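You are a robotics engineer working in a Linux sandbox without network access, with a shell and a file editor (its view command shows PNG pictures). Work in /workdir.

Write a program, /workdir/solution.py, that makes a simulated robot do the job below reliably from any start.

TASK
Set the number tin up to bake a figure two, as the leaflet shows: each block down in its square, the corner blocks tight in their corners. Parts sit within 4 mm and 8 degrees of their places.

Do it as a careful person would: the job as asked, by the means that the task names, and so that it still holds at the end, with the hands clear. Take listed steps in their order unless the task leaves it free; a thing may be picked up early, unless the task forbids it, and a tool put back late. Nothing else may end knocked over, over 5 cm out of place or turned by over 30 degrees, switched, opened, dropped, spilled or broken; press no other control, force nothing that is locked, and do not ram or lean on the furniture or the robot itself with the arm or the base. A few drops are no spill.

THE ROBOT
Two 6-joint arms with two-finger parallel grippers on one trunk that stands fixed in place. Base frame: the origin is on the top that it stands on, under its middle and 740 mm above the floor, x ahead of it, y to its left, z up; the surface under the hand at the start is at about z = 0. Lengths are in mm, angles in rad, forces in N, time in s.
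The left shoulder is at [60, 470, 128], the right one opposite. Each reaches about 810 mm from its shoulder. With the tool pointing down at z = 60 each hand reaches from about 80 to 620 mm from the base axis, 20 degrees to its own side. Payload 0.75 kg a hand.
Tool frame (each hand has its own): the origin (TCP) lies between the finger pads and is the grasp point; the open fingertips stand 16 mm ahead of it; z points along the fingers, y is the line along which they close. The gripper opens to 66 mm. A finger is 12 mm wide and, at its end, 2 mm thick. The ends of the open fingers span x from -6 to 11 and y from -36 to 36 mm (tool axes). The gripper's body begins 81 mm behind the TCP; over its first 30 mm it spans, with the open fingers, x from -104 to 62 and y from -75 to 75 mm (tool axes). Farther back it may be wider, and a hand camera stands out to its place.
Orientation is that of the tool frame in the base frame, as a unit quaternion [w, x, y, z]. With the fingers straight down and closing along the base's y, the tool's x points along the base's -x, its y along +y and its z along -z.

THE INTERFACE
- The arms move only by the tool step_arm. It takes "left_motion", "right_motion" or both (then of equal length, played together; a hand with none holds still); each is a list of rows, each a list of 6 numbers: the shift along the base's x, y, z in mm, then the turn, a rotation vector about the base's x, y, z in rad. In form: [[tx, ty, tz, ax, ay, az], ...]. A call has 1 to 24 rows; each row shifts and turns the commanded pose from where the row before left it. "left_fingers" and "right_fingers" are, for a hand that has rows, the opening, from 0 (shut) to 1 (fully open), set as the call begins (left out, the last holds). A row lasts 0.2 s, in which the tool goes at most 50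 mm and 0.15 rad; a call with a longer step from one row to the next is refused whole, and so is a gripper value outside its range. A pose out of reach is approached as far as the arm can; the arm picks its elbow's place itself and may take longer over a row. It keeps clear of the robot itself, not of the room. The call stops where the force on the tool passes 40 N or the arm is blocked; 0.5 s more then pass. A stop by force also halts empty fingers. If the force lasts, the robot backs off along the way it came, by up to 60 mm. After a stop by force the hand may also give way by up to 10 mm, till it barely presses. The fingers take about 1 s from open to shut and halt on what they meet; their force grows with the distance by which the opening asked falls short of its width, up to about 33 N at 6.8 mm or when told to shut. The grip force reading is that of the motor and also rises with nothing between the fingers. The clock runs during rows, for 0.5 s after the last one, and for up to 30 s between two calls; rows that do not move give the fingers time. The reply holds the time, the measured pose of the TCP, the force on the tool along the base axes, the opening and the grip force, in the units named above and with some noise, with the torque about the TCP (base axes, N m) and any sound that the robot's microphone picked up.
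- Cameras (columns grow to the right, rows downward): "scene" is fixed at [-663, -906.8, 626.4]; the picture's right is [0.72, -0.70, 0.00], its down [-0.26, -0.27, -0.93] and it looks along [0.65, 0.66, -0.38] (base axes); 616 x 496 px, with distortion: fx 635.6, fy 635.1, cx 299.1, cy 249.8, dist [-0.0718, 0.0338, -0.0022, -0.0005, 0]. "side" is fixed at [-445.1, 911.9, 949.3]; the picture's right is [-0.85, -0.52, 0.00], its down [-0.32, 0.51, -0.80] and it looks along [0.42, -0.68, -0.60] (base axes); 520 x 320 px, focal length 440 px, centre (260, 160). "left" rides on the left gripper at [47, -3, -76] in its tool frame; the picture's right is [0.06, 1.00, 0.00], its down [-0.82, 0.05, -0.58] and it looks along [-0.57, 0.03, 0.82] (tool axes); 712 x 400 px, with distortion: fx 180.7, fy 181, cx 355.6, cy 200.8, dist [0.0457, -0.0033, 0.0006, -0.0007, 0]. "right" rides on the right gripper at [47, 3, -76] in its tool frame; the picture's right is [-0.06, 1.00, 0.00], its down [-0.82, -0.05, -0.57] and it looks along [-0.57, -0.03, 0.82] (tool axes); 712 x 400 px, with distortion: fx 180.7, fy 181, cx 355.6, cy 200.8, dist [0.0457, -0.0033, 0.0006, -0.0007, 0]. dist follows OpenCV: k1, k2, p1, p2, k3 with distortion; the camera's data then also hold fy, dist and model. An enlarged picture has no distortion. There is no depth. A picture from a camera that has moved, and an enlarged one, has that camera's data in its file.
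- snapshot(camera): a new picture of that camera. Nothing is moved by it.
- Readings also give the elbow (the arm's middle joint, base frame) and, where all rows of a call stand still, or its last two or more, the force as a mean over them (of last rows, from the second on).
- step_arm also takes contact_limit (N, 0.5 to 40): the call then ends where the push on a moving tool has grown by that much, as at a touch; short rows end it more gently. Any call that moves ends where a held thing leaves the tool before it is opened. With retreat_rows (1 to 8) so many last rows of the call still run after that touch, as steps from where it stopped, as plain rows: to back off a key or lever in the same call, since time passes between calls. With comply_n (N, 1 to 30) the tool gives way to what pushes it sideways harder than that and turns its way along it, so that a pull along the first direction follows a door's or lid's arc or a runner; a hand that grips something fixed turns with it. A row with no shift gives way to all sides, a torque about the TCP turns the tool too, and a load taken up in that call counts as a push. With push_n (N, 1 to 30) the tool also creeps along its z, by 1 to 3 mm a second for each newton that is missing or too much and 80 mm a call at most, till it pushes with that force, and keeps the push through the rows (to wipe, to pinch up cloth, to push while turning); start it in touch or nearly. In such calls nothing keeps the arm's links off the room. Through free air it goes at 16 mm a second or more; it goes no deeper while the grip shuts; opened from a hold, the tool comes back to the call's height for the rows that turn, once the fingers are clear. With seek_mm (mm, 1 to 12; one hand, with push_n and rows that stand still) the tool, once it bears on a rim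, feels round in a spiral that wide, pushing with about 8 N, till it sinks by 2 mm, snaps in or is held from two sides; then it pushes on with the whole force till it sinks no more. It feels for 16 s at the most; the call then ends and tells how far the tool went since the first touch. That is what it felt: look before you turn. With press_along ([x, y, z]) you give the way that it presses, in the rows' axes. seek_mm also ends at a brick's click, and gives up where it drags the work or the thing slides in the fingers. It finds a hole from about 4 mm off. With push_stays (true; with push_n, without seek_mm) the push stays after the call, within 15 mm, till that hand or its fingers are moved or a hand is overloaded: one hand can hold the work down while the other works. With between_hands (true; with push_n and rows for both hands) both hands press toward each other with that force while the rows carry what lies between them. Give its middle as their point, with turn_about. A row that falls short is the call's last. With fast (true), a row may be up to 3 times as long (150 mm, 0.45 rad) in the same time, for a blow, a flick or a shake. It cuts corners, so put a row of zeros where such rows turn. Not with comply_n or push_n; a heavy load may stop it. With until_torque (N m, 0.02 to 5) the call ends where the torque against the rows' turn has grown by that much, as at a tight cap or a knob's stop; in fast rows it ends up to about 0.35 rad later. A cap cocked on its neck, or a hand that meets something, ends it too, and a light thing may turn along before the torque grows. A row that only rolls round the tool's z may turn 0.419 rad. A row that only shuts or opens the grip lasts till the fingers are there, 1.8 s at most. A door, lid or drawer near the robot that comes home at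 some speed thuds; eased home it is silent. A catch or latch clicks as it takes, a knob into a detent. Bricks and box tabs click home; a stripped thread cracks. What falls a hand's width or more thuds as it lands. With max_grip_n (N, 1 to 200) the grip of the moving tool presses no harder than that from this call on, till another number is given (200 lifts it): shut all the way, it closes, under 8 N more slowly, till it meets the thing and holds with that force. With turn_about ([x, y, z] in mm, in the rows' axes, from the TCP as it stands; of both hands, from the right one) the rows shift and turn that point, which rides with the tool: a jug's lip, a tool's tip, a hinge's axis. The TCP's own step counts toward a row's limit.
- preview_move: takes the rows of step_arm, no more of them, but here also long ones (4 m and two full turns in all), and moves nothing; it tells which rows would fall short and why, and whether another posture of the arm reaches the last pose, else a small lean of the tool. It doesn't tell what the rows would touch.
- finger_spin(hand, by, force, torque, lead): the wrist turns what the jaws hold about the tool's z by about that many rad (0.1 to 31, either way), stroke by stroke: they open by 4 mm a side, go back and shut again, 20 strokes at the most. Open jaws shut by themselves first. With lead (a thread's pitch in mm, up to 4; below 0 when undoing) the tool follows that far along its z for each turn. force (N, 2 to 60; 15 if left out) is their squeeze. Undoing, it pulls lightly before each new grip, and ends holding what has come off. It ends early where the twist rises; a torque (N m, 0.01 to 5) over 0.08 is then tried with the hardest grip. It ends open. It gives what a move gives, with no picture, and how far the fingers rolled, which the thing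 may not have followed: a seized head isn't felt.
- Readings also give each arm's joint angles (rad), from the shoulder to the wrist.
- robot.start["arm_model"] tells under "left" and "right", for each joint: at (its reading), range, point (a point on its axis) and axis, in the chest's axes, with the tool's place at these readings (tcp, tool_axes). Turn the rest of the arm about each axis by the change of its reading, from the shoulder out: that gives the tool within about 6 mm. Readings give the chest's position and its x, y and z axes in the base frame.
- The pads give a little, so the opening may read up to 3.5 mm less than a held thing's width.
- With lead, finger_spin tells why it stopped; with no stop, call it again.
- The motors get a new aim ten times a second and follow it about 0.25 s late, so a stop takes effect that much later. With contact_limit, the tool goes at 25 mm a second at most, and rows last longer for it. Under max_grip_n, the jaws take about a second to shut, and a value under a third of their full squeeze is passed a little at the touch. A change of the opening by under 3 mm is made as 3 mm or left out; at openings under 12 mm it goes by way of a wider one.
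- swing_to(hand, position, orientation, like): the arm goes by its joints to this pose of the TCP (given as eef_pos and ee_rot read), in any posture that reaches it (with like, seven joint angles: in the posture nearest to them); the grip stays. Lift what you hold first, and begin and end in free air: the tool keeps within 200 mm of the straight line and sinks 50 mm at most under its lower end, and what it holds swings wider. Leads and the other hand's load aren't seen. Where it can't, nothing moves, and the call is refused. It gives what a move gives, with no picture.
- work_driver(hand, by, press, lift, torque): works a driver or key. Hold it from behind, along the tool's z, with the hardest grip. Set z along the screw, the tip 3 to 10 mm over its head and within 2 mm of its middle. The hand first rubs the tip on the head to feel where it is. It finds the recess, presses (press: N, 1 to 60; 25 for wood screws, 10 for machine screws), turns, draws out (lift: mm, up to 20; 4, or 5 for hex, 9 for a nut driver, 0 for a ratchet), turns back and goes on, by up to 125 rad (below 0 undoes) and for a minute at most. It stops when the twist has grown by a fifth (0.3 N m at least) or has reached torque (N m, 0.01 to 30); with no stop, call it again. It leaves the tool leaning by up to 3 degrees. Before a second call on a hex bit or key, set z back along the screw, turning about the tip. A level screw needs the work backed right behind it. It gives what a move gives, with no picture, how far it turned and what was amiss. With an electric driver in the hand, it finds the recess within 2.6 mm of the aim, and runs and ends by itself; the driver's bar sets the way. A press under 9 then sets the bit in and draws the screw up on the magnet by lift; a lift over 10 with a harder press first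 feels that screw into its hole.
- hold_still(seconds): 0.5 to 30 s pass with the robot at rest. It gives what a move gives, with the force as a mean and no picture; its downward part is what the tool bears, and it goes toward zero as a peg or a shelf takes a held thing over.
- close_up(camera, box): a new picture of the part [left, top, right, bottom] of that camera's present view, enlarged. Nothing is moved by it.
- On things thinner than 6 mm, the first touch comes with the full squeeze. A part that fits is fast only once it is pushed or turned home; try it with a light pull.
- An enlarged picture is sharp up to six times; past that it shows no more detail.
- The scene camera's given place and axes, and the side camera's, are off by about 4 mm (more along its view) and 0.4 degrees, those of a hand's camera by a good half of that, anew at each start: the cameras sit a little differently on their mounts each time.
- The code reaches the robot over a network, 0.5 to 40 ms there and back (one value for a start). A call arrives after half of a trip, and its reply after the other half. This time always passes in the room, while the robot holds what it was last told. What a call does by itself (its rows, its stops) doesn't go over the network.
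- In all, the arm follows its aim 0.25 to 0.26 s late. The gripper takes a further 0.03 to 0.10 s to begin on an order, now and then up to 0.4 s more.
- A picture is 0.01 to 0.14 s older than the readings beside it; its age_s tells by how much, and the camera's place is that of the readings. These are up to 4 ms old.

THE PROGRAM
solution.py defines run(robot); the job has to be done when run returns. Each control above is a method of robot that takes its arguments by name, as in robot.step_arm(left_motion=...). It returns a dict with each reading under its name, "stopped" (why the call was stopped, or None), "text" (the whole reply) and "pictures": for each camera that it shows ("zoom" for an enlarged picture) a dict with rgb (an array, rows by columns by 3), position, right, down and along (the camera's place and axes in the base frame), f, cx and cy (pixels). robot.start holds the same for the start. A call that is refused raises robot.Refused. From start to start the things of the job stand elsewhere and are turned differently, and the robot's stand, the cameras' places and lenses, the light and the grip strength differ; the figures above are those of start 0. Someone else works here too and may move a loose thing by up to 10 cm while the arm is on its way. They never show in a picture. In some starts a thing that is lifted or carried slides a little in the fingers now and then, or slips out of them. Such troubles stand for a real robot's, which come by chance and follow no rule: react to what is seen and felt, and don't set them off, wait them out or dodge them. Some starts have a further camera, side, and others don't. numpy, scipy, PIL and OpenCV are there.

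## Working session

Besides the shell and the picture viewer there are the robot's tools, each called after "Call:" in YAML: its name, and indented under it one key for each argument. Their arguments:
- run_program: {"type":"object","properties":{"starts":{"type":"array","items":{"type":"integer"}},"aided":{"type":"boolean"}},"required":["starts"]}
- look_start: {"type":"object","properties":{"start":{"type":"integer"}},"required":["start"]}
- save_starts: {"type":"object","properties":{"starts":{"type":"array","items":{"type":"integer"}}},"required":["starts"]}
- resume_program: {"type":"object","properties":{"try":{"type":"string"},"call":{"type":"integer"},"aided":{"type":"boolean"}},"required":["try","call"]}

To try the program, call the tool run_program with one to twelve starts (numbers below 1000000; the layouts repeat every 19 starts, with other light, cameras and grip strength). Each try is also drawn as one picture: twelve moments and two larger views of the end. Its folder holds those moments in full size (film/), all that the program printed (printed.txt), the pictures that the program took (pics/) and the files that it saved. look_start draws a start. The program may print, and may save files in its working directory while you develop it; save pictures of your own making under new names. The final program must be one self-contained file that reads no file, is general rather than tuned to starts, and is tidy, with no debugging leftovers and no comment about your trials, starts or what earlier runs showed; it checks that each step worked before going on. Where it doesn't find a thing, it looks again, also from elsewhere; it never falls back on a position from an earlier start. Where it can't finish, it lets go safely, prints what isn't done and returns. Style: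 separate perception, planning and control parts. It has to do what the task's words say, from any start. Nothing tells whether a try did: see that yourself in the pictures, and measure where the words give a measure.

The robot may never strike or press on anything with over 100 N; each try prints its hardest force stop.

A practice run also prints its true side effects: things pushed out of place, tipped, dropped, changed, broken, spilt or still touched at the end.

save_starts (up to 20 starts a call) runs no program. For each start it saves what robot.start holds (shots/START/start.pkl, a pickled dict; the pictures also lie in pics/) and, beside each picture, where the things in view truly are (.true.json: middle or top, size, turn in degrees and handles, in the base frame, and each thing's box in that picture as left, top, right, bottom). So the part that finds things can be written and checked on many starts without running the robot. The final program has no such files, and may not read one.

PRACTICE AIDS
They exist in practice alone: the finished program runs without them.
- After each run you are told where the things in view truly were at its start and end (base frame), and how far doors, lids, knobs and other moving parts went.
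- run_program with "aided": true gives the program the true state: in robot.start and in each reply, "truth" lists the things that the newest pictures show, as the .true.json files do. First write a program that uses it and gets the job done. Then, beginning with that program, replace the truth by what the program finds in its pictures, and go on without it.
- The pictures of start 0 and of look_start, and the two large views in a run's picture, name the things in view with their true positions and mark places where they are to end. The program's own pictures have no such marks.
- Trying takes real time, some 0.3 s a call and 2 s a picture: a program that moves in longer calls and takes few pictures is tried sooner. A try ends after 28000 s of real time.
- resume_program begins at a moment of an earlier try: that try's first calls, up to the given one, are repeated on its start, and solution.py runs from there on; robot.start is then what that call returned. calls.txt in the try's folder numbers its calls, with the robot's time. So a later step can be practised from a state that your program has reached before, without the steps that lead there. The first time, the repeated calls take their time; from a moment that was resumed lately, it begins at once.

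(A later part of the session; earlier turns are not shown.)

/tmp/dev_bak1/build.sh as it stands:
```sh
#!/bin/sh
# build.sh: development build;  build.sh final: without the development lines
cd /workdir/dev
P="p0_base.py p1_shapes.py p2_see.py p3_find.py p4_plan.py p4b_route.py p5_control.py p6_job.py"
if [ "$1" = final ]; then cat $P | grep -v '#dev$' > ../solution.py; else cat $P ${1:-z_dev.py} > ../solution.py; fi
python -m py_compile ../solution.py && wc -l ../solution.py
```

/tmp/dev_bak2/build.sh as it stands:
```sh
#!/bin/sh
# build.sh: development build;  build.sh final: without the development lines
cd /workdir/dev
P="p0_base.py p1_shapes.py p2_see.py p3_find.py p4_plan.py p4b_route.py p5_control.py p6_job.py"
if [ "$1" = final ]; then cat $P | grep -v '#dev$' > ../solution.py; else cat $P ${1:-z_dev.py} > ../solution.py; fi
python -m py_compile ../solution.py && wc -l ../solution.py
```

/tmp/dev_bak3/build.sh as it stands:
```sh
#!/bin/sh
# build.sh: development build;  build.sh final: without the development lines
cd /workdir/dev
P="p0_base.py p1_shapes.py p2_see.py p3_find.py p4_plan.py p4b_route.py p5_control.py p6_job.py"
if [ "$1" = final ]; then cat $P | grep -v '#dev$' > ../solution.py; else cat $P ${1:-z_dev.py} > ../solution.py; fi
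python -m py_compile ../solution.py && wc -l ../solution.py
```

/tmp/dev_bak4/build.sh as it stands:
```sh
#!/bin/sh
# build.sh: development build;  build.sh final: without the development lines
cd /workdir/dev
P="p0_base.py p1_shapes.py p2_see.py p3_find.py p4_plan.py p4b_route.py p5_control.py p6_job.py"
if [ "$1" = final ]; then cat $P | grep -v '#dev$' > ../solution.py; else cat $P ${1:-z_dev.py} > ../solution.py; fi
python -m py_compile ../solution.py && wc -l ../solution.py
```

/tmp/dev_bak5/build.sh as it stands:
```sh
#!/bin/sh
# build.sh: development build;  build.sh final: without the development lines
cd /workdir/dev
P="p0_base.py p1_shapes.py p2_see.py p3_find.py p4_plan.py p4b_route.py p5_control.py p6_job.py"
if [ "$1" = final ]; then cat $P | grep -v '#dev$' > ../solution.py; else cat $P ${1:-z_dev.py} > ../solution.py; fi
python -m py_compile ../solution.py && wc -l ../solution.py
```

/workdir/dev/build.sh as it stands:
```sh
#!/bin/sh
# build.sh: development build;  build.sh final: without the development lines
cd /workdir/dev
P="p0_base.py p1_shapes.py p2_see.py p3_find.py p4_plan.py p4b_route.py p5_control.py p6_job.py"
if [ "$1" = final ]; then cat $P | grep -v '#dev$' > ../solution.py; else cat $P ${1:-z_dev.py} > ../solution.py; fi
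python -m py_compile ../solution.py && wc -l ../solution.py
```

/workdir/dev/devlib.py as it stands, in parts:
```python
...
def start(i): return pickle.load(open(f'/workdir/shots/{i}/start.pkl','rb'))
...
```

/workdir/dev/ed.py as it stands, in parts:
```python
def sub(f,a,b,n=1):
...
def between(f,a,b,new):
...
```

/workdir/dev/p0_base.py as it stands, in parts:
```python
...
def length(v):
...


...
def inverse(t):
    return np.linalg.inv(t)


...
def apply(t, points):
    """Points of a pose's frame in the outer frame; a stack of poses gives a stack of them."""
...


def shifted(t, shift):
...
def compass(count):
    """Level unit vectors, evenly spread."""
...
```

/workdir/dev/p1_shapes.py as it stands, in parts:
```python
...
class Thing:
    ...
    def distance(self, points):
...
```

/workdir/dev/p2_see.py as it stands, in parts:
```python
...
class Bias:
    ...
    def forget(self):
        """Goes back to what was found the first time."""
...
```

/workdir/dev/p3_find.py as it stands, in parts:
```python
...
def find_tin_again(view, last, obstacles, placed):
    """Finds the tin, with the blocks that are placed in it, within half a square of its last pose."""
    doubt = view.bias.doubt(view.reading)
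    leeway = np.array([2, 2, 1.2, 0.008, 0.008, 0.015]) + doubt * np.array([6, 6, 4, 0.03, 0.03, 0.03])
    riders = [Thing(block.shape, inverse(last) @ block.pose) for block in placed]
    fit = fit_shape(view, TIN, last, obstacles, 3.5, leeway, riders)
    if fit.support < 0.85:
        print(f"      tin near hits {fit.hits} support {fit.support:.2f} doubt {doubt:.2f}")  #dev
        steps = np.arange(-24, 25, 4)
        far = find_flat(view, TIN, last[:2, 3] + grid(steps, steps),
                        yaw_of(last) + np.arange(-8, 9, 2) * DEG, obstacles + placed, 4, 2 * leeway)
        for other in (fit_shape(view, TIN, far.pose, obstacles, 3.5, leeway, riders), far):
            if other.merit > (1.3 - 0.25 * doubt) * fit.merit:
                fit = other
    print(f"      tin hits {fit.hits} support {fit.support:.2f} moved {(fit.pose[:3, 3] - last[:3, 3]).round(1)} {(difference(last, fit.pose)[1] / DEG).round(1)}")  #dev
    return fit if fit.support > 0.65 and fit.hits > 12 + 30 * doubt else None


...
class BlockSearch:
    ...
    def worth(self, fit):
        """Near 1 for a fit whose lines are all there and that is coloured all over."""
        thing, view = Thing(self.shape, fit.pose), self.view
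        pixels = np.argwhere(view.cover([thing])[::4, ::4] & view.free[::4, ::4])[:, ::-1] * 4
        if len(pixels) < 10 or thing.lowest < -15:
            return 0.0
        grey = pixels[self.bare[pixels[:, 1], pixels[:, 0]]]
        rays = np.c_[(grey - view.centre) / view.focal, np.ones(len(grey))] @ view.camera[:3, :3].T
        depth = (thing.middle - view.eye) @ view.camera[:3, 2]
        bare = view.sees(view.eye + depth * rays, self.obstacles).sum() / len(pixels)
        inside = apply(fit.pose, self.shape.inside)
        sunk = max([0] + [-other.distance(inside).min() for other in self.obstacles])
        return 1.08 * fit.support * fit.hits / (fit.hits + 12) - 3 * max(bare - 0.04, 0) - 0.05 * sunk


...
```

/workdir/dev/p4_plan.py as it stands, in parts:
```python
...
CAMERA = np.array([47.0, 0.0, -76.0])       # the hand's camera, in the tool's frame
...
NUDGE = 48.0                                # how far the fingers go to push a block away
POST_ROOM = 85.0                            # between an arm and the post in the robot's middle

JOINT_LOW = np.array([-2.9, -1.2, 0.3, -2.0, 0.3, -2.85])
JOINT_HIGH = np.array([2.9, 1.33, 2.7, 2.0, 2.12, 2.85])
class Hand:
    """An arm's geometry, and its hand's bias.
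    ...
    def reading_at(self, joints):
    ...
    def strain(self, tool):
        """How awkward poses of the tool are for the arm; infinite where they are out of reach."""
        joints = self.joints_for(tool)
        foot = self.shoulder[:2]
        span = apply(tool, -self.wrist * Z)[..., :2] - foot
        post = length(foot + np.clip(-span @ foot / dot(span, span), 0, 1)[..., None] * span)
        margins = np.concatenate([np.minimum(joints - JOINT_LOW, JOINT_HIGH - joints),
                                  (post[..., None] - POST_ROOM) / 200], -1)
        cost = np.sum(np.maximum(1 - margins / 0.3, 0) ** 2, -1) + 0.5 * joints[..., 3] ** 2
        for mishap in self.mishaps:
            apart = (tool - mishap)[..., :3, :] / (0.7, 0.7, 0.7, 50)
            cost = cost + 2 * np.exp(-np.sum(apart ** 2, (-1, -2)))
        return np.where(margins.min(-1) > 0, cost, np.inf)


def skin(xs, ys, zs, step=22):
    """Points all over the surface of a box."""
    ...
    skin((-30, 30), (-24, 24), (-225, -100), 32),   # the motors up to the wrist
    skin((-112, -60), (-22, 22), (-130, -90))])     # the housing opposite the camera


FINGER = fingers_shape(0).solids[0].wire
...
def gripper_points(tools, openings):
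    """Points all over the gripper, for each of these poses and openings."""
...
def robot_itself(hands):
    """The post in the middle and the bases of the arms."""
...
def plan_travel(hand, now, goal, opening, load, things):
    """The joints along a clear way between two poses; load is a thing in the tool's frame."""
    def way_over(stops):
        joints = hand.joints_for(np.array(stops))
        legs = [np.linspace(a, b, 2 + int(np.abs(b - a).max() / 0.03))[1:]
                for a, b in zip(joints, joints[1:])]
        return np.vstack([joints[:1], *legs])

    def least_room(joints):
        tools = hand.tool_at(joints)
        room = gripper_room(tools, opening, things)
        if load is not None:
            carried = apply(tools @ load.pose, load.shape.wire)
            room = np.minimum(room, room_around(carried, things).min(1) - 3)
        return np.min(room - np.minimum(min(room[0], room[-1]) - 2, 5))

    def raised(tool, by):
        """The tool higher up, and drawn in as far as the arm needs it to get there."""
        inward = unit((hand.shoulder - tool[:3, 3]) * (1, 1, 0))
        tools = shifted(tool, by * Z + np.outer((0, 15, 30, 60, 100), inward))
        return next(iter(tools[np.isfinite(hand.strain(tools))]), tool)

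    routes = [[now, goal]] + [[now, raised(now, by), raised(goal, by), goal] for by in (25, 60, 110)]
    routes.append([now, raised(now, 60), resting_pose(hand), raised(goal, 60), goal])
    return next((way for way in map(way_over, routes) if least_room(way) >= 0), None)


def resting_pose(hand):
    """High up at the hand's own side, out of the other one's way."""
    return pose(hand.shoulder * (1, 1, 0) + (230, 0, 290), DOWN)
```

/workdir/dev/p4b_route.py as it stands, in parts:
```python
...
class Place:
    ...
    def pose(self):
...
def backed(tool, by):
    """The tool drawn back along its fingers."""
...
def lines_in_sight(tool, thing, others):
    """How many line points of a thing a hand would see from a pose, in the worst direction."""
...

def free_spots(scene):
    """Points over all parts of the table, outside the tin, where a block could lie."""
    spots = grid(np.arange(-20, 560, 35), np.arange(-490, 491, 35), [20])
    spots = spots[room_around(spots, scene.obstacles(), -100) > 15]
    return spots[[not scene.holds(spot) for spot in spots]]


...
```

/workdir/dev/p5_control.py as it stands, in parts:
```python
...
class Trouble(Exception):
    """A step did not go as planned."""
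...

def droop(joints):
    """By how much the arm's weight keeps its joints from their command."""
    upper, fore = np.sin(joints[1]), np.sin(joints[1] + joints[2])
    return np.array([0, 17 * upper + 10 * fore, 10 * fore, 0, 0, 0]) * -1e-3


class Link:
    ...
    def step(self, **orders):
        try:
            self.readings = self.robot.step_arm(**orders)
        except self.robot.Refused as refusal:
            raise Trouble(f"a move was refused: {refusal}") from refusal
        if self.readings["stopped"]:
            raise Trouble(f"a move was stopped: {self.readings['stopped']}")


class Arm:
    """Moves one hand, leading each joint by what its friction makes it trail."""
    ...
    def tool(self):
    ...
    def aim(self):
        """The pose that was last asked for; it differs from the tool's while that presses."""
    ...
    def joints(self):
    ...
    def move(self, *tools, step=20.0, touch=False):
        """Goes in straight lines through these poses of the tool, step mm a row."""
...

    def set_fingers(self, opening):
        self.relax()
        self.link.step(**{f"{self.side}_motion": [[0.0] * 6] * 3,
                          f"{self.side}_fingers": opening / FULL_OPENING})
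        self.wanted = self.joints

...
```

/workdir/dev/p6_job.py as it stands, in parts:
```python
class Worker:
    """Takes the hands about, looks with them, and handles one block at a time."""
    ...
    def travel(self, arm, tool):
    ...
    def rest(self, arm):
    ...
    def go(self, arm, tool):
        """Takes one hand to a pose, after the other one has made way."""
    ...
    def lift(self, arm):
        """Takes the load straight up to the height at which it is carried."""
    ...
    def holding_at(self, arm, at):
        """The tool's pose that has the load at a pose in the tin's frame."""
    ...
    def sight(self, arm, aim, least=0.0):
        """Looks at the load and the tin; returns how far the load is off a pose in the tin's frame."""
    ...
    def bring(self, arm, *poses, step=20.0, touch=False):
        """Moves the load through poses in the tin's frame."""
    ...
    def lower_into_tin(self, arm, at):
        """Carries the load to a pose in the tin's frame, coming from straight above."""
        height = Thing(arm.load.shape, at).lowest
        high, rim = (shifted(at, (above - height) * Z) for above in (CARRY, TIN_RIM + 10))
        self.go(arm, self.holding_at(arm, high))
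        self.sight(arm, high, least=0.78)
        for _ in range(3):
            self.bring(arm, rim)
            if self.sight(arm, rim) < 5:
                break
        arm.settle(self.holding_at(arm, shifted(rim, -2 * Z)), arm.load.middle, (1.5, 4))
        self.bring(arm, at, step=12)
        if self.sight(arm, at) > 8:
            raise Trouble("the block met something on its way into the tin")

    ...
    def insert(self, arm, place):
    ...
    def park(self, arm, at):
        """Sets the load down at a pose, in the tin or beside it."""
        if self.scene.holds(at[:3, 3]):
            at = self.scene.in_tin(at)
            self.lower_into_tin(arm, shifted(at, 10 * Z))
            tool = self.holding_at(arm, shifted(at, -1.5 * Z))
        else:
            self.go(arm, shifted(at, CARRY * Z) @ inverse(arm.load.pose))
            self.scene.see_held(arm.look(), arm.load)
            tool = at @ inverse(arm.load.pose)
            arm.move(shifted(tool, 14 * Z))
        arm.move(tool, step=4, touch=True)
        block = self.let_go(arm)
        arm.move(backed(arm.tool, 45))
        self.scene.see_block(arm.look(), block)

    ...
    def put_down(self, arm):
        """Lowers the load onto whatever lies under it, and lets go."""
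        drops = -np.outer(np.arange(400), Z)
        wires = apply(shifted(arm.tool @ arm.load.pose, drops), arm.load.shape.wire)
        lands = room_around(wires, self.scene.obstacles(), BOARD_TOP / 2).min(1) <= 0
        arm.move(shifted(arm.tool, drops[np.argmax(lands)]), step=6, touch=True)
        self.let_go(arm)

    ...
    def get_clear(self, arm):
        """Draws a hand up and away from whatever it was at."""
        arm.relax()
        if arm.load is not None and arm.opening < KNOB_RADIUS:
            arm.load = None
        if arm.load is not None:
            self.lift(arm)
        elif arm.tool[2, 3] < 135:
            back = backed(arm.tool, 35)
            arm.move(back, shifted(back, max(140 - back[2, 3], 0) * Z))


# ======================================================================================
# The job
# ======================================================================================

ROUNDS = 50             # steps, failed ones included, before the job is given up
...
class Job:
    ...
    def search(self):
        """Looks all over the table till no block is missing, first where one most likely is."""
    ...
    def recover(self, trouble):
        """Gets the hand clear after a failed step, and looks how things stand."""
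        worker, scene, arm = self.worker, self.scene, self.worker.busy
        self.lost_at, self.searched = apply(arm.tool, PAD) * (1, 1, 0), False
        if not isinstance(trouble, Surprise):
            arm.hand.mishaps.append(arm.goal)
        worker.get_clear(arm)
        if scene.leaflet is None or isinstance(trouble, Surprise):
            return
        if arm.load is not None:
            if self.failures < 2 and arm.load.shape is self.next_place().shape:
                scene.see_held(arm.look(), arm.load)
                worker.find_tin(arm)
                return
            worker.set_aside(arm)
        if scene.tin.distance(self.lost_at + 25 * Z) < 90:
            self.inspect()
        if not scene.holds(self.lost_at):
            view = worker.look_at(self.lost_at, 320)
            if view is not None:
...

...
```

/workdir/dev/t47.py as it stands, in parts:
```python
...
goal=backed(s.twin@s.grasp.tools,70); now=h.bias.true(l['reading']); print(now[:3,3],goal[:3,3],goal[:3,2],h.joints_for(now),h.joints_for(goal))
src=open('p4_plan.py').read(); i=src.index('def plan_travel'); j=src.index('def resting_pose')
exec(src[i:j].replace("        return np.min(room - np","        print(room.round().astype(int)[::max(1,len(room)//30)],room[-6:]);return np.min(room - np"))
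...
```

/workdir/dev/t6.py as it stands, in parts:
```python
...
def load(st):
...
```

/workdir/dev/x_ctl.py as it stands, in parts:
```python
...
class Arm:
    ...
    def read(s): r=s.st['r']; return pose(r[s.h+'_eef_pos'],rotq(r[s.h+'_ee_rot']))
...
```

```bash
cd /workdir/dev; cat > t55.py <<'E'
from devlib import *
import re,collections
st=start(0); H={s:Hand(s,st['arm_model'][s],np.array(st['chest position'])) for s in('right','left')}
fix=robot_itself(list(H.values()))
good=[];bad=[];why=collections.Counter()
for d in glob.glob('/workdir/runs/021_*/prev.pkl'):
    for side,way,text in pickle.load(open(d,'rb'))[1]:
        m=re.search(r'\(row (\d+): ([^;)]*)',text)
        why[m.group(2) if m else text[:30]]+=1
        if m:
            i=int(m.group(1)); good+=[(side,j) for j in way[max(i-3,1):i]]; bad.append((side,way[i],m.group(2)))
        elif 'every' in text: good+=[(side,j) for j in way[[14,18,23]]]
if __name__=='__main__':
    print(why,len(good),len(bad))
    pickle.dump((good,bad),open('/tmp/gb.pkl','wb'))
    rng=np.random.default_rng(0)
    for k in rng.permutation(len(bad))[:40]:
        side,j,w=bad[k]; h=H[side]; T=h.reading_at(j); wr=apply(T,-h.wrist*Z); P=gripper_points(T,38.0)
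        print(side[0],T[:3,3].round(),j,'wrist r %.0f z %.0f'%(length((wr-h.shoulder)[:2]),wr[2]),'rooms',[int((f.distance(P)).min()) for f in (fix[:2]+(fix[2:5] if side=='right' else fix[5:]))],np.isfinite(h.strain(T)),w[14:])
E
python t55.py
```

```text
Counter({'every row is in reach': 2458, "the arm would meet the robot's body": 142}) 7800 142
r [ 188. -465.   65.] [ 0.33  0.25  2.19 -0.19  1.55 -1.97] wrist r 269 z 195 rooms [319, 343, 26, 37, 58] True meet the robot's body
l [202. 548.  47.] [ 0.52 -0.2   2.42 -0.01  1.   -2.13] wrist r 177 z 247 rooms [459, 481, 31, 36, 45] True meet the robot's body
l [ 37. 208.  39.] [-1.89 -0.11  2.53  0.95  0.38  1.74] wrist r 165 z 207 rooms [140, 158, 41, 34, 56] True meet the robot's body
r [  33. -366.  100.] [ 1.73  0.21  2.16  0.05  1.75 -1.45] wrist r 272 z 212 rooms [119, 145, 62, 26, 33] True meet the robot's body
l [ 38. 333.  90.] [-1.34 -0.39  2.41 -0.28  1.27 -1.89] wrist r 154 z 281 rooms [216, 242, 58, 36, 23] True meet the robot's body
r [ 143. -575.   51.] [-0.69  0.36  2.14 -0.14  1.55  1.05] wrist r 287 z 173 rooms [527, 544, 20, 37, 59] True meet the robot's body
r [ 198. -550.   54.] [-0.96  0.06  2.3   0.36  1.28 -2.28] wrist r 230 z 222 rooms [500, 529, 28, 42, 55] True meet the robot's body
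r [ 235. -500.   40.] [ 0.22 -0.23  2.52 -0.46  0.86 -1.4 ] wrist r 156 z 228 rooms [346, 370, 38, 20, 36] True meet the robot's body
r [67. 61. 34.] [ 1.5   1.24  0.36  0.16  1.85 -0.91] wrist r 589 z 222 rooms [11, 20, 357, 392, 413] True meet the robot's body
r [ 160. -555.   73.] [-0.87  0.02  2.25  0.11  1.44  1.84] wrist r 237 z 240 rooms [498, 522, 36, 36, 49] True meet the robot's body
r [ 199. -541.   60.] [-0.29 -0.04  2.29 -0.15  1.25 -1.77] wrist r 222 z 246 rooms [419, 444, 40, 51, 51] True meet the robot's body
r [ 202. -475.   41.] [-0.38 -0.1   2.42  0.27  1.12 -0.07] wrist r 188 z 228 rooms [415, 439, 17, 38, 45] True meet the robot's body
r [ 195. -408.   57.] [ 1.21  0.36  2.29 -0.55  1.5  -2.63] wrist r 248 z 150 rooms [191, 217, 26, 50, 41] True meet the robot's body
l [206. 547.  73.] [ 1.38 -0.12  2.51 -0.74  1.27 -1.27] wrist r 167 z 211 rooms [476, 500, 47, 14, 27] True meet the robot's body
r [ 180. -380.   94.] [ 0.57 -0.44  2.39  0.06  1.19  1.47] wrist r 149 z 294 rooms [309, 337, 65, 42, 24] True meet the robot's body
r [ 169. -418.   68.] [ 0.28 -0.09  2.33  0.11  1.36 -0.13] wrist r 207 z 247 rooms [329, 353, 38, 35, 43] True meet the robot's body
l [ 69. 346.  59.] [-1.59 -0.16  2.39  0.06  1.25 -0.58] wrist r 189 z 247 rooms [174, 201, 27, 34, 41] True meet the robot's body
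r [ 206. -459.   73.] [ 0.21 -0.29  2.39 -0.11  1.18 -1.3 ] wrist r 172 z 270 rooms [328, 355, 46, 36, 29] True meet the robot's body
r [  69. -303.   31.] [ 1.7  -0.24  2.52 -0.21  0.82 -2.02] wrist r 154 z 229 rooms [185, 207, 33, 26, 44] True meet the robot's body
r [ 200. -504.   81.] [-0.55  0.03  2.22  0.23  1.47 -1.94] wrist r 243 z 245 rooms [447, 478, 48, 48, 57] True meet the robot's body
r [ 134. -359.   85.] [ 1.33 -0.56  2.5  -0.25  1.17 -0.21] wrist r 118 z 279 rooms [211, 242, 52, 27, 19] True meet the robot's body
r [ 186. -375.   42.] [ 0.77 -0.23  2.47 -0.12  0.95  0.88] wrist r 166 z 240 rooms [274, 298, 26, 30, 46] True meet the robot's body
r [ 145. -533.   83.] [ 0.12  0.2   2.32 -0.37  1.62 -0.7 ] wrist r 235 z 182 rooms [400, 413, 53, 8, 27] True meet the robot's body
l [149. 402. 113.] [-1.44 -0.26  2.38  0.41  1.59 -1.19] wrist r 178 z 266 rooms [219, 258, 74, 31, 17] True meet the robot's body
l [177. 523.  66.] [-0.05  0.28  2.21  0.3   1.56 -0.63] wrist r 265 z 183 rooms [417, 438, 31, 39, 60] True meet the robot's body
l [191. 412.  74.] [-0.65 -0.04  2.27  0.18  1.37 -1.25] wrist r 225 z 251 rooms [320, 336, 38, 44, 46] True meet the robot's body
r [ 297. -402.   44.] [ 0.68 -0.11  2.51 -0.96  0.63 -2.08] wrist r 169 z 210 rooms [321, 344, 51, 24, 39] True meet the robot's body
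l [165. 599.  69.] [ 0.23 -0.06  2.39  0.56  1.27 -2.38] wrist r 199 z 227 rooms [470, 494, 39, 29, 43] True meet the robot's body
l [289. 501.  55.] [ 0.68 -0.24  2.68 -1.3   0.67  2.74] wrist r 122 z 196 rooms [426, 454, 38, 41, 33] True meet the robot's body
l [199. 514.  72.] [-0.16  0.36  2.14  0.34  1.63  0.07] wrist r 288 z 175 rooms [405, 426, 46, 49, 70] True meet the robot's body
r [  45. -339.   99.] [ 1.69 -0.53  2.42 -0.01  1.24 -0.43] wrist r 130 z 299 rooms [179, 210, 70, 37, 22] True meet the robot's body
l [162. 536. 111.] [-0.01 -0.02  2.26  0.34  1.65 -0.54] wrist r 229 z 249 rooms [423, 448, 74, 30, 49] True meet the robot's body
r [ 181. -397.   74.] [ 0.53 -0.05  2.26  0.01  1.37 -1.97] wrist r 225 z 256 rooms [268, 300, 43, 42, 46] True meet the robot's body
l [205. 472.  48.] [ 0.37  0.17  2.25 -0.26  1.36 -0.26] wrist r 250 z 203 rooms [437, 452, 21, 46, 67] True meet the robot's body
r [ 180. -475.   88.] [-0.31 -0.34  2.38  0.16  1.35  1.9 ] wrist r 165 z 279 rooms [400, 428, 55, 21, 12] True meet the robot's body
l [186. 406.  87.] [-0.04 -0.32  2.39 -0.31  1.28  1.44] wrist r 166 z 274 rooms [330, 368, 52, 34, 17] True meet the robot's body
l [214. 455.  77.] [-0.19 -0.46  2.47  0.09  1.05 -2.16] wrist r 136 z 276 rooms [373, 400, 46, 33, 21] True meet the robot's body
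r [ 131. -387.  105.] [ 0.66 -0.27  2.31  0.11  1.51 -0.82] wrist r 187 z 287 rooms [246, 279, 70, 19, 30] True meet the robot's body
r [ 104. -347.   69.] [ 0.95  0.03  2.27  0.18  1.42 -0.25] wrist r 232 z 233 rooms [220, 233, 36, 41, 57] True meet the robot's body
l [178. 532.  96.] [ 0.22  0.21  2.12  0.18  1.7  -0.04] wrist r 282 z 219 rooms [446, 471, 69, 39, 60] True meet the robot's body
```

```bash
cd /workdir/dev; cat > t56.py <<'E'
from devlib import *
st=start(0); H={s:Hand(s,st['arm_model'][s],np.array(st['chest position'])) for s in('right','left')}
fix=robot_itself(list(H.values()))
good,bad=pickle.load(open('/tmp/gb.pkl','rb'))
K=np.array([(0,0,0),(0,0,-90),(0,0,-H['left'].wrist),(-90,0,-110),(0,60,-80),(0,-60,-80),(50,0,-78)])
def feats(side,j):
    h=H[side]; T=h.reading_at(j); P=apply(T,K); return np.r_[length((P-h.shoulder)[:,:2]),length(P[:,:2]).min(),j[2],j[4],P[0,2]]
G=np.array([feats(*g) for g in good]); B=np.array([feats(*b[:2]) for b in bad])
np.save('/tmp/G',G); np.save('/tmp/B',B)
far=B[:,2]>400
for b,x in zip([b for b,f in zip(bad,far) if f],B[far]):
    T=H[b[0]].reading_at(b[1]); print(b[0][0],T[:3,3].round(),b[1],x[7].round(),[int(f.distance(gripper_points(T,38.0)).min()) for f in fix[:2]])
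B=B[~far]
m=B[:,:7].min(1); print('min r of any point, bad',np.percentile(m,[0,50,90,97,100]).round())
print('which',np.bincount(B[:,:7].argmin(1)))
for i in np.argsort(-m)[:25]: print(B[i].round(1))
g=G[:,:7].min(1)
for r in (110,120,130,140,150,160): print(r,(m>r).sum(),(g<r).sum())
E
python t56.py
```

```text
r [67. 61. 34.] [ 1.5   1.24  0.36  0.16  1.85 -0.91] 60.0 [11, 20]
min r of any point, bad [ 81. 114. 142. 146. 154.]
which [27  0  2 11 40 28 33]
[153.6 217.4 301.4 244.7 170.8 251.2 211.1 434.8   2.1   1.6  59.9]
[150.8 204.6 278.2 271.8 174.5 235.3 169.5 283.7   2.2   1.5  49.4]
[148.8 186.2 245.  258.  152.6 222.7 149.7 334.4   2.3   1.4  69.7]
[153.1 200.2 267.1 239.6 146.6 242.5 188.4 290.8   2.2   1.5  71.8]
[145.9 204.4 287.7 266.2 232.2 175.9 170.3 483.2   2.1   1.6  71.6]
[154.5 200.1 267.4 228.9 245.  145.9 197.8 565.3   2.2   1.5  55.2]
[144.6 189.  249.8 262.9 159.2 222.1 151.4 514.4   2.3   1.4  47.6]
[152.  186.5 230.3 254.9 229.8 144.3 158.1 565.2   2.3   1.3  53.7]
[144.1 204.5 278.1 219.7 155.3 241.4 211.1 573.    2.1   1.6  74.6]
[143.7 190.8 260.4 187.5 143.9 226.5 210.3 249.4   2.2   1.5  69.1]
[154.3 198.2 254.  207.1 143.5 244.9 206.3 351.1   2.2   1.3  43. ]
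[262.5 217.3 165.1 142.3 252.  206.1 262.5 211.5   2.5   0.4  38.9]
[149.4 191.2 246.3 247.1 142.2 236.3 172.1 295.    2.2   1.5  82.5]
[144.7 187.1 247.1 166.3 230.2 142.2 204.7 606.1   2.3   1.4  49.2]
[142.2 193.  256.3 253.7 232.4 149.3 169.8 418.    2.2   1.5  78.2]
[143.4 175.2 217.6 251.5 141.9 214.1 139.4 242.2   2.3   1.3  69.8]
[139.1 200.6 278.1 190.1 161.8 234.1 213.7 553.8   2.1   1.6  81.6]
[138.3 192.  261.1 272.3 180.5 208.7 147.2 343.9   2.2   1.4  43.4]
[158.4 192.9 243.9 230.2 243.4 135.9 187.2 429.3   2.3   1.3  58.6]
[172.  186.2 207.8 165.  239.1 134.3 209.9 520.4   2.4   1.1  40.3]
[133.4 201.5 286.8 267.9 222.3 170.7 173.7 592.2   2.1   1.5  51.5]
[133.  198.3 281.5 270.5 211.5 187.4 157.6 533.1   2.1   1.7  96.1]
[137.4 184.8 242.9 233.2 131.9 229.3 173.4 242.4   2.2   1.5  79.5]
[174.9 184.8 200.3 238.7 131.2 239.5 169.6 360.2   2.4   1.   28.8]
[143.3 178.6 224.6 241.8 131.  222.4 155.3 393.3   2.3   1.4  73.8]
110 85 542
120 54 930
130 27 1355
140 15 1806
150 2 2237
160 0 2660
```

```bash
cd /workdir/dev; cat > /tmp/e.py <<'E'
import sys; sys.path.insert(0,'/workdir/dev')
from ed import *
f='p4_plan.py'
sub(f,'''POST_ROOM = 85.0                            # between an arm and the post in the robot's middle
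''','''POST_ROOM = 85.0                            # between an arm and the post in the robot's middle
BASE_ROOM = 165.0                           # that a gripper should keep from its own arm's axis
''')
sub(f,'''        cost = np.sum(np.maximum(1 - margins / 0.3, 0) ** 2, -1) + 0.5 * joints[..., 3] ** 2
''','''        base = length(apply(tool, GRIPPER_ENDS)[..., :2] - foot).min(-1)
        cost = (np.sum(np.maximum(1 - margins / 0.3, 0) ** 2, -1) + 0.5 * joints[..., 3] ** 2
                + 0.2 * np.maximum(BASE_ROOM - base, 0))
''')
sub(f,'''    skin((-112, -60), (-22, 22), (-130, -90))])     # the housing opposite the camera

''','''    skin((-112, -60), (-22, 22), (-130, -90))])     # the housing opposite the camera
GRIPPER_ENDS = np.array([(0, 0, 0), CAMERA, (0, 60, -80), (0, -60, -80), (-90, 0, -110), (0, 0, -185)])
''')
between(f,'    def raised(tool, by):','def resting_pose','''    routes = [[now, goal]]
    routes += [[now, raised(hand, now, by), raised(hand, goal, by), goal] for by in (25, 60, 110)]
    routes.append([now, raised(hand, now, 60), resting_pose(hand), raised(hand, goal, 60), goal])
    return next((way for way in map(way_over, routes) if least_room(way) >= 0), None)


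def raised(hand, tool, by):
    """The tool higher up, and as far to a side as the arm needs it to be to get there."""
    offsets = np.vstack([0 * X, *(far * compass(12) for far in (15, 30, 60, 100))])
    tools = shifted(tool, by * Z + offsets)
    costs = hand.strain(tools) + length(offsets) / 10
    return tools[np.argmin(costs)] if np.isfinite(costs.min()) else tool


''')
f='p4b_route.py'
sub(f,'''def free_spots(scene):''','''def plan_overview(hand, tool, load, scene):
    """The nearest pose, from this one toward the tin's middle, where a hand sees the tin well past its load."""
    def lines(tool):
        others = [Thing(load.shape, tool @ load.pose), *scene.blocks]
        return min(lines_in_sight(tool, scene.tin, others), 70) if np.isfinite(hand.strain(tool)) else 0

    inward = (scene.tin.pose[:3, 3] - apply(tool, load.middle)) * (1, 1, 0)
    return max(shifted(tool, np.outer((0, 0.4, 0.7, 1), inward)), key=lines)


def free_spots(scene):''')
f='p5_control.py'
sub(f,'''def droop(joints):''','''class OutOfReach(Trouble):
    """The arm stopped short of a pose that it cannot take."""


def droop(joints):''')
sub(f,'''            raise Trouble(f"a move was stopped: {self.readings['stopped']}")
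''','''            raise Trouble(f"a move was stopped: {self.readings['stopped']}")
        if "out of reach" in self.readings["text"]:
            raise OutOfReach("a move fell short")
''')
sub(f,'''    def set_fingers(self, opening):''','''    def touch_down(self, most):
        """Sinks step by step, by so many mm at the most, till the tool stays behind its aim."""
        for _ in range(int(most / 3)):
            self.move(shifted(self.aim, -3 * Z), touch=True)
            print("      lag", (self.tool[:3, 3] - self.aim[:3, 3]).round(1))  #dev
            if self.tool[2, 3] - self.aim[2, 3] > 4:
                return

    def set_fingers(self, opening):''')
f='p3_find.py'
sub(f,'''fit if fit.support > 0.65 and fit.hits > 12 + 30 * doubt else None''','''fit if fit.support > min(0.55 + doubt / 2, 0.65) and fit.hits > 12 + 30 * doubt else None''')
sub(f,'thing.lowest < -15','thing.lowest < -22')
f='p6_job.py'
sub(f,'''        self.go(arm, self.holding_at(arm, high))
        self.sight(arm, high, least=0.78)
''','''        self.go(arm, plan_overview(arm.hand, self.holding_at(arm, high), arm.load, self.scene))
        if self.sight(arm, high, least=0.78) > 30:
            self.bring(arm, high)
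            self.sight(arm, high)
''')
sub(f,'''            tool = self.holding_at(arm, shifted(at, -1.5 * Z))
        else:''','''            self.bring(arm, shifted(at, -1.5 * Z), step=4, touch=True)
        else:''')
sub(f,'''            tool = at @ inverse(arm.load.pose)
            arm.move(shifted(tool, 14 * Z))
        arm.move(tool, step=4, touch=True)
''','''            arm.move(shifted(at, 14 * Z) @ inverse(arm.load.pose))
            arm.touch_down(40)
''')
sub(f,'''        arm.move(shifted(arm.tool, drops[np.argmax(lands)]), step=6, touch=True)
''','''        arm.move(shifted(arm.tool, drops[max(np.argmax(lands) - 12, 0)]), step=10)
        arm.touch_down(30)
''')
between(f,'''        if arm.load is not None:
            self.lift(arm)
        elif''','''

# ======================================================================================
# The job''','''        try:
            if arm.load is not None:
                self.lift(arm)
            elif arm.tool[2, 3] < 135:
                back = backed(arm.tool, 35)
                arm.move(back, shifted(back, max(140 - back[2, 3], 0) * Z))
        except OutOfReach:
            arm.move(raised(arm.hand, arm.tool, max(160 - arm.tool[2, 3], 20)))
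''')
sub(f,'''        if scene.leaflet is None or isinstance(trouble, Surprise):
            return
''','''        if scene.leaflet is None or isinstance(trouble, Surprise):
            return
        arm.hand.bias.forget()
''')
E
python /tmp/e.py; cat ed.py; python - <<'E'
exec(open('/workdir/dev/devlib.py').read())
st=start(0); h=Hand('right',st['arm_model']['right'],np.array(st['chest position'])); print(h.wrist,h.strain(resting_pose(h)))
E
sed -n '/def get_clear/,/^ROUNDS/p' p6_job.py; sed -n '/^def plan_travel/,$p' p4_plan.py
```

```text
def sub(f,a,b,n=1):
    s=open(f).read(); assert s.count(a)==n,(f,a,s.count(a)); open(f,'w').write(s.replace(a,b))
def between(f,a,b,new):
    s=open(f).read(); i=s.index(a); j=s.index(b,i) if b else len(s); open(f,'w').write(s[:i]+new+s[j:])
199.72345881242893 0.0
    def get_clear(self, arm):
        """Draws a hand up and away from whatever it was at."""
        arm.relax()
        if arm.load is not None and arm.opening < KNOB_RADIUS:
            arm.load = None
        try:
            if arm.load is not None:
                self.lift(arm)
            elif arm.tool[2, 3] < 135:
                back = backed(arm.tool, 35)
                arm.move(back, shifted(back, max(140 - back[2, 3], 0) * Z))
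        except OutOfReach:
            arm.move(raised(arm.hand, arm.tool, max(160 - arm.tool[2, 3], 20)))


# ======================================================================================
# The job
# ======================================================================================

ROUNDS = 50             # steps, failed ones included, before the job is given up
def plan_travel(hand, now, goal, opening, load, things):
    """The joints along a clear way between two poses; load is a thing in the tool's frame."""
    def way_over(stops):
        joints = hand.joints_for(np.array(stops))
        legs = [np.linspace(a, b, 2 + int(np.abs(b - a).max() / 0.03))[1:]
                for a, b in zip(joints, joints[1:])]
        return np.vstack([joints[:1], *legs])

    def least_room(joints):
        tools = hand.tool_at(joints)
        room = gripper_room(tools, opening, things)
        if load is not None:
            carried = apply(tools @ load.pose, load.shape.wire)
            room = np.minimum(room, room_around(carried, things).min(1) - 3)
        return np.min(room - np.minimum(min(room[0], room[-1]) - 2, 5))

    routes = [[now, goal]]
    routes += [[now, raised(hand, now, by), raised(hand, goal, by), goal] for by in (25, 60, 110)]
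    routes.append([now, raised(hand, now, 60), resting_pose(hand), raised(hand, goal, 60), goal])
    return next((way for way in map(way_over, routes) if least_room(way) >= 0), None)


def raised(hand, tool, by):
    """The tool higher up, and as far to a side as the arm needs it to be to get there."""
    offsets = np.vstack([0 * X, *(far * compass(12) for far in (15, 30, 60, 100))])
    tools = shifted(tool, by * Z + offsets)
    costs = hand.strain(tools) + length(offsets) / 10
    return tools[np.argmin(costs)] if np.isfinite(costs.min()) else tool


def resting_pose(hand):
    """High up at the hand's own side, out of the other one's way."""
    return pose(hand.shoulder * (1, 1, 0) + (230, 0, 290), DOWN)
```

```bash
cd /workdir/dev; sed -i 's/(0, 0, -185)\]/(0, 0, -200)]/' p4_plan.py; python - <<'E'
exec(open('/workdir/dev/devlib.py').read())
good,bad=pickle.load(open('/tmp/gb.pkl','rb'))
st=start(0); h=Hand('right',st['arm_model']['right'],np.array(st['chest position']))
J=[b[1].round(3).tolist() for b in bad if b[0]=='right' and h.reading_at(b[1])[1,3]<-350 and h.reading_at(b[1])[2,3]>45][:24]+[[1.59,-0.42,2.64,-0.68,0.92,-1.49]]
open('z_esc.py','w').write(f'''
J={J}
def run(robot):
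    w=Worker(robot); hand=w.hands[0]; arm=w.arms[hand]; arm.set_fingers(38); res=[]
    w.rest(arm)
    for j in J:
        j=np.array(j); s=''
        try: arm.travel(np.linspace(arm.wanted,arm.wanted+1.04*(j-arm.wanted),30)); s+='ok'
        except Trouble as e: s+='S' if isinstance(e,OutOfReach) else str(e)[:50]
        for k in range(4):
            try: w.get_clear(arm); w.rest(arm); break
            except Trouble as e: s+=' '+str(e)[:30]
        res.append(s+' %.0f'%length(arm.tool[:3,3]-resting_pose(hand)[:3,3]))
    print(res)
''')
E
./build.sh z_esc.py
```

```text
2254 ../solution.py
```

Call:
run_program:
  starts: [4]
  aided: true

```text
start 4: the program ran to its end; ended at 286 s after 89 calls; force stops 0; side effects: none; picture: runs/022_start4/film.png
truly, at the start (base frame, mm): number tin middle [330.0, 95.0, 25.0], turned -88.0 degrees; square tin block middle [313.0, 314.0, 41.0], turned 166.0 degrees; square tin block middle [311.0, 238.0, 41.0], turned 88.0 degrees; square tin block middle [444.0, 394.0, 38.0], turned -103.0 degrees; square tin block middle [386.0, 271.0, 41.0], turned -176.0 degrees; corner tin block middle [304.0, -49.0, 41.0], turned 88.0 degrees; corner tin block middle [258.0, -233.0, 41.0], turned 130.0 degrees; corner tin block middle [412.0, -107.0, 41.0], turned -59.0 degrees; corner tin block middle [417.0, -233.0, 41.0], turned -98.0 degrees; corner block board middle [330.0, -155.0, 4.0], turned -90.0 degrees; square block board middle [330.0, 305.0, 4.0], turned -90.0 degrees; number tin leaflet middle [595.0, 109.0, 133.0], turned -91.0 degrees
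truly, at the end (base frame, mm): number tin middle [330.0, 95.0, 25.0], turned -88.0 degrees; square tin block middle [313.0, 314.0, 41.0], turned 166.0 degrees; square tin block middle [311.0, 238.0, 41.0], turned 88.0 degrees; square tin block middle [444.0, 394.0, 38.0], turned -103.0 degrees; square tin block middle [386.0, 271.0, 41.0], turned -176.0 degrees; corner tin block middle [304.0, -49.0, 41.0], turned 88.0 degrees; corner tin block middle [258.0, -233.0, 41.0], turned 130.0 degrees; corner tin block middle [412.0, -107.0, 41.0], turned -59.0 degrees; corner tin block middle [417.0, -233.0, 41.0], turned -98.0 degrees; square block board middle [330.0, 305.0, 4.0], turned -90.0 degrees; number tin leaflet middle [595.0, 109.0, 133.0], turned -91.0 degrees; corner block board middle [330.0, -155.0, 4.0], turned -90.0 degrees
['ok 4', 'S 2', 'ok 5', 'ok 5', 'S 3', 'S 4', 'S 4', 'S 4', 'ok 3', 'ok 1', 'S 1', 'ok 2', 'ok 3', 'ok 3', 'S 3', 'S 2', 'S 3', 'ok 3', 'S 2', 'S 4', 'S 3', 'S 3', 'S 3', 'ok 5', 'S 4']
```

```bash
cd /workdir/dev; ./build.sh
```

```text
2273 ../solution.py
```

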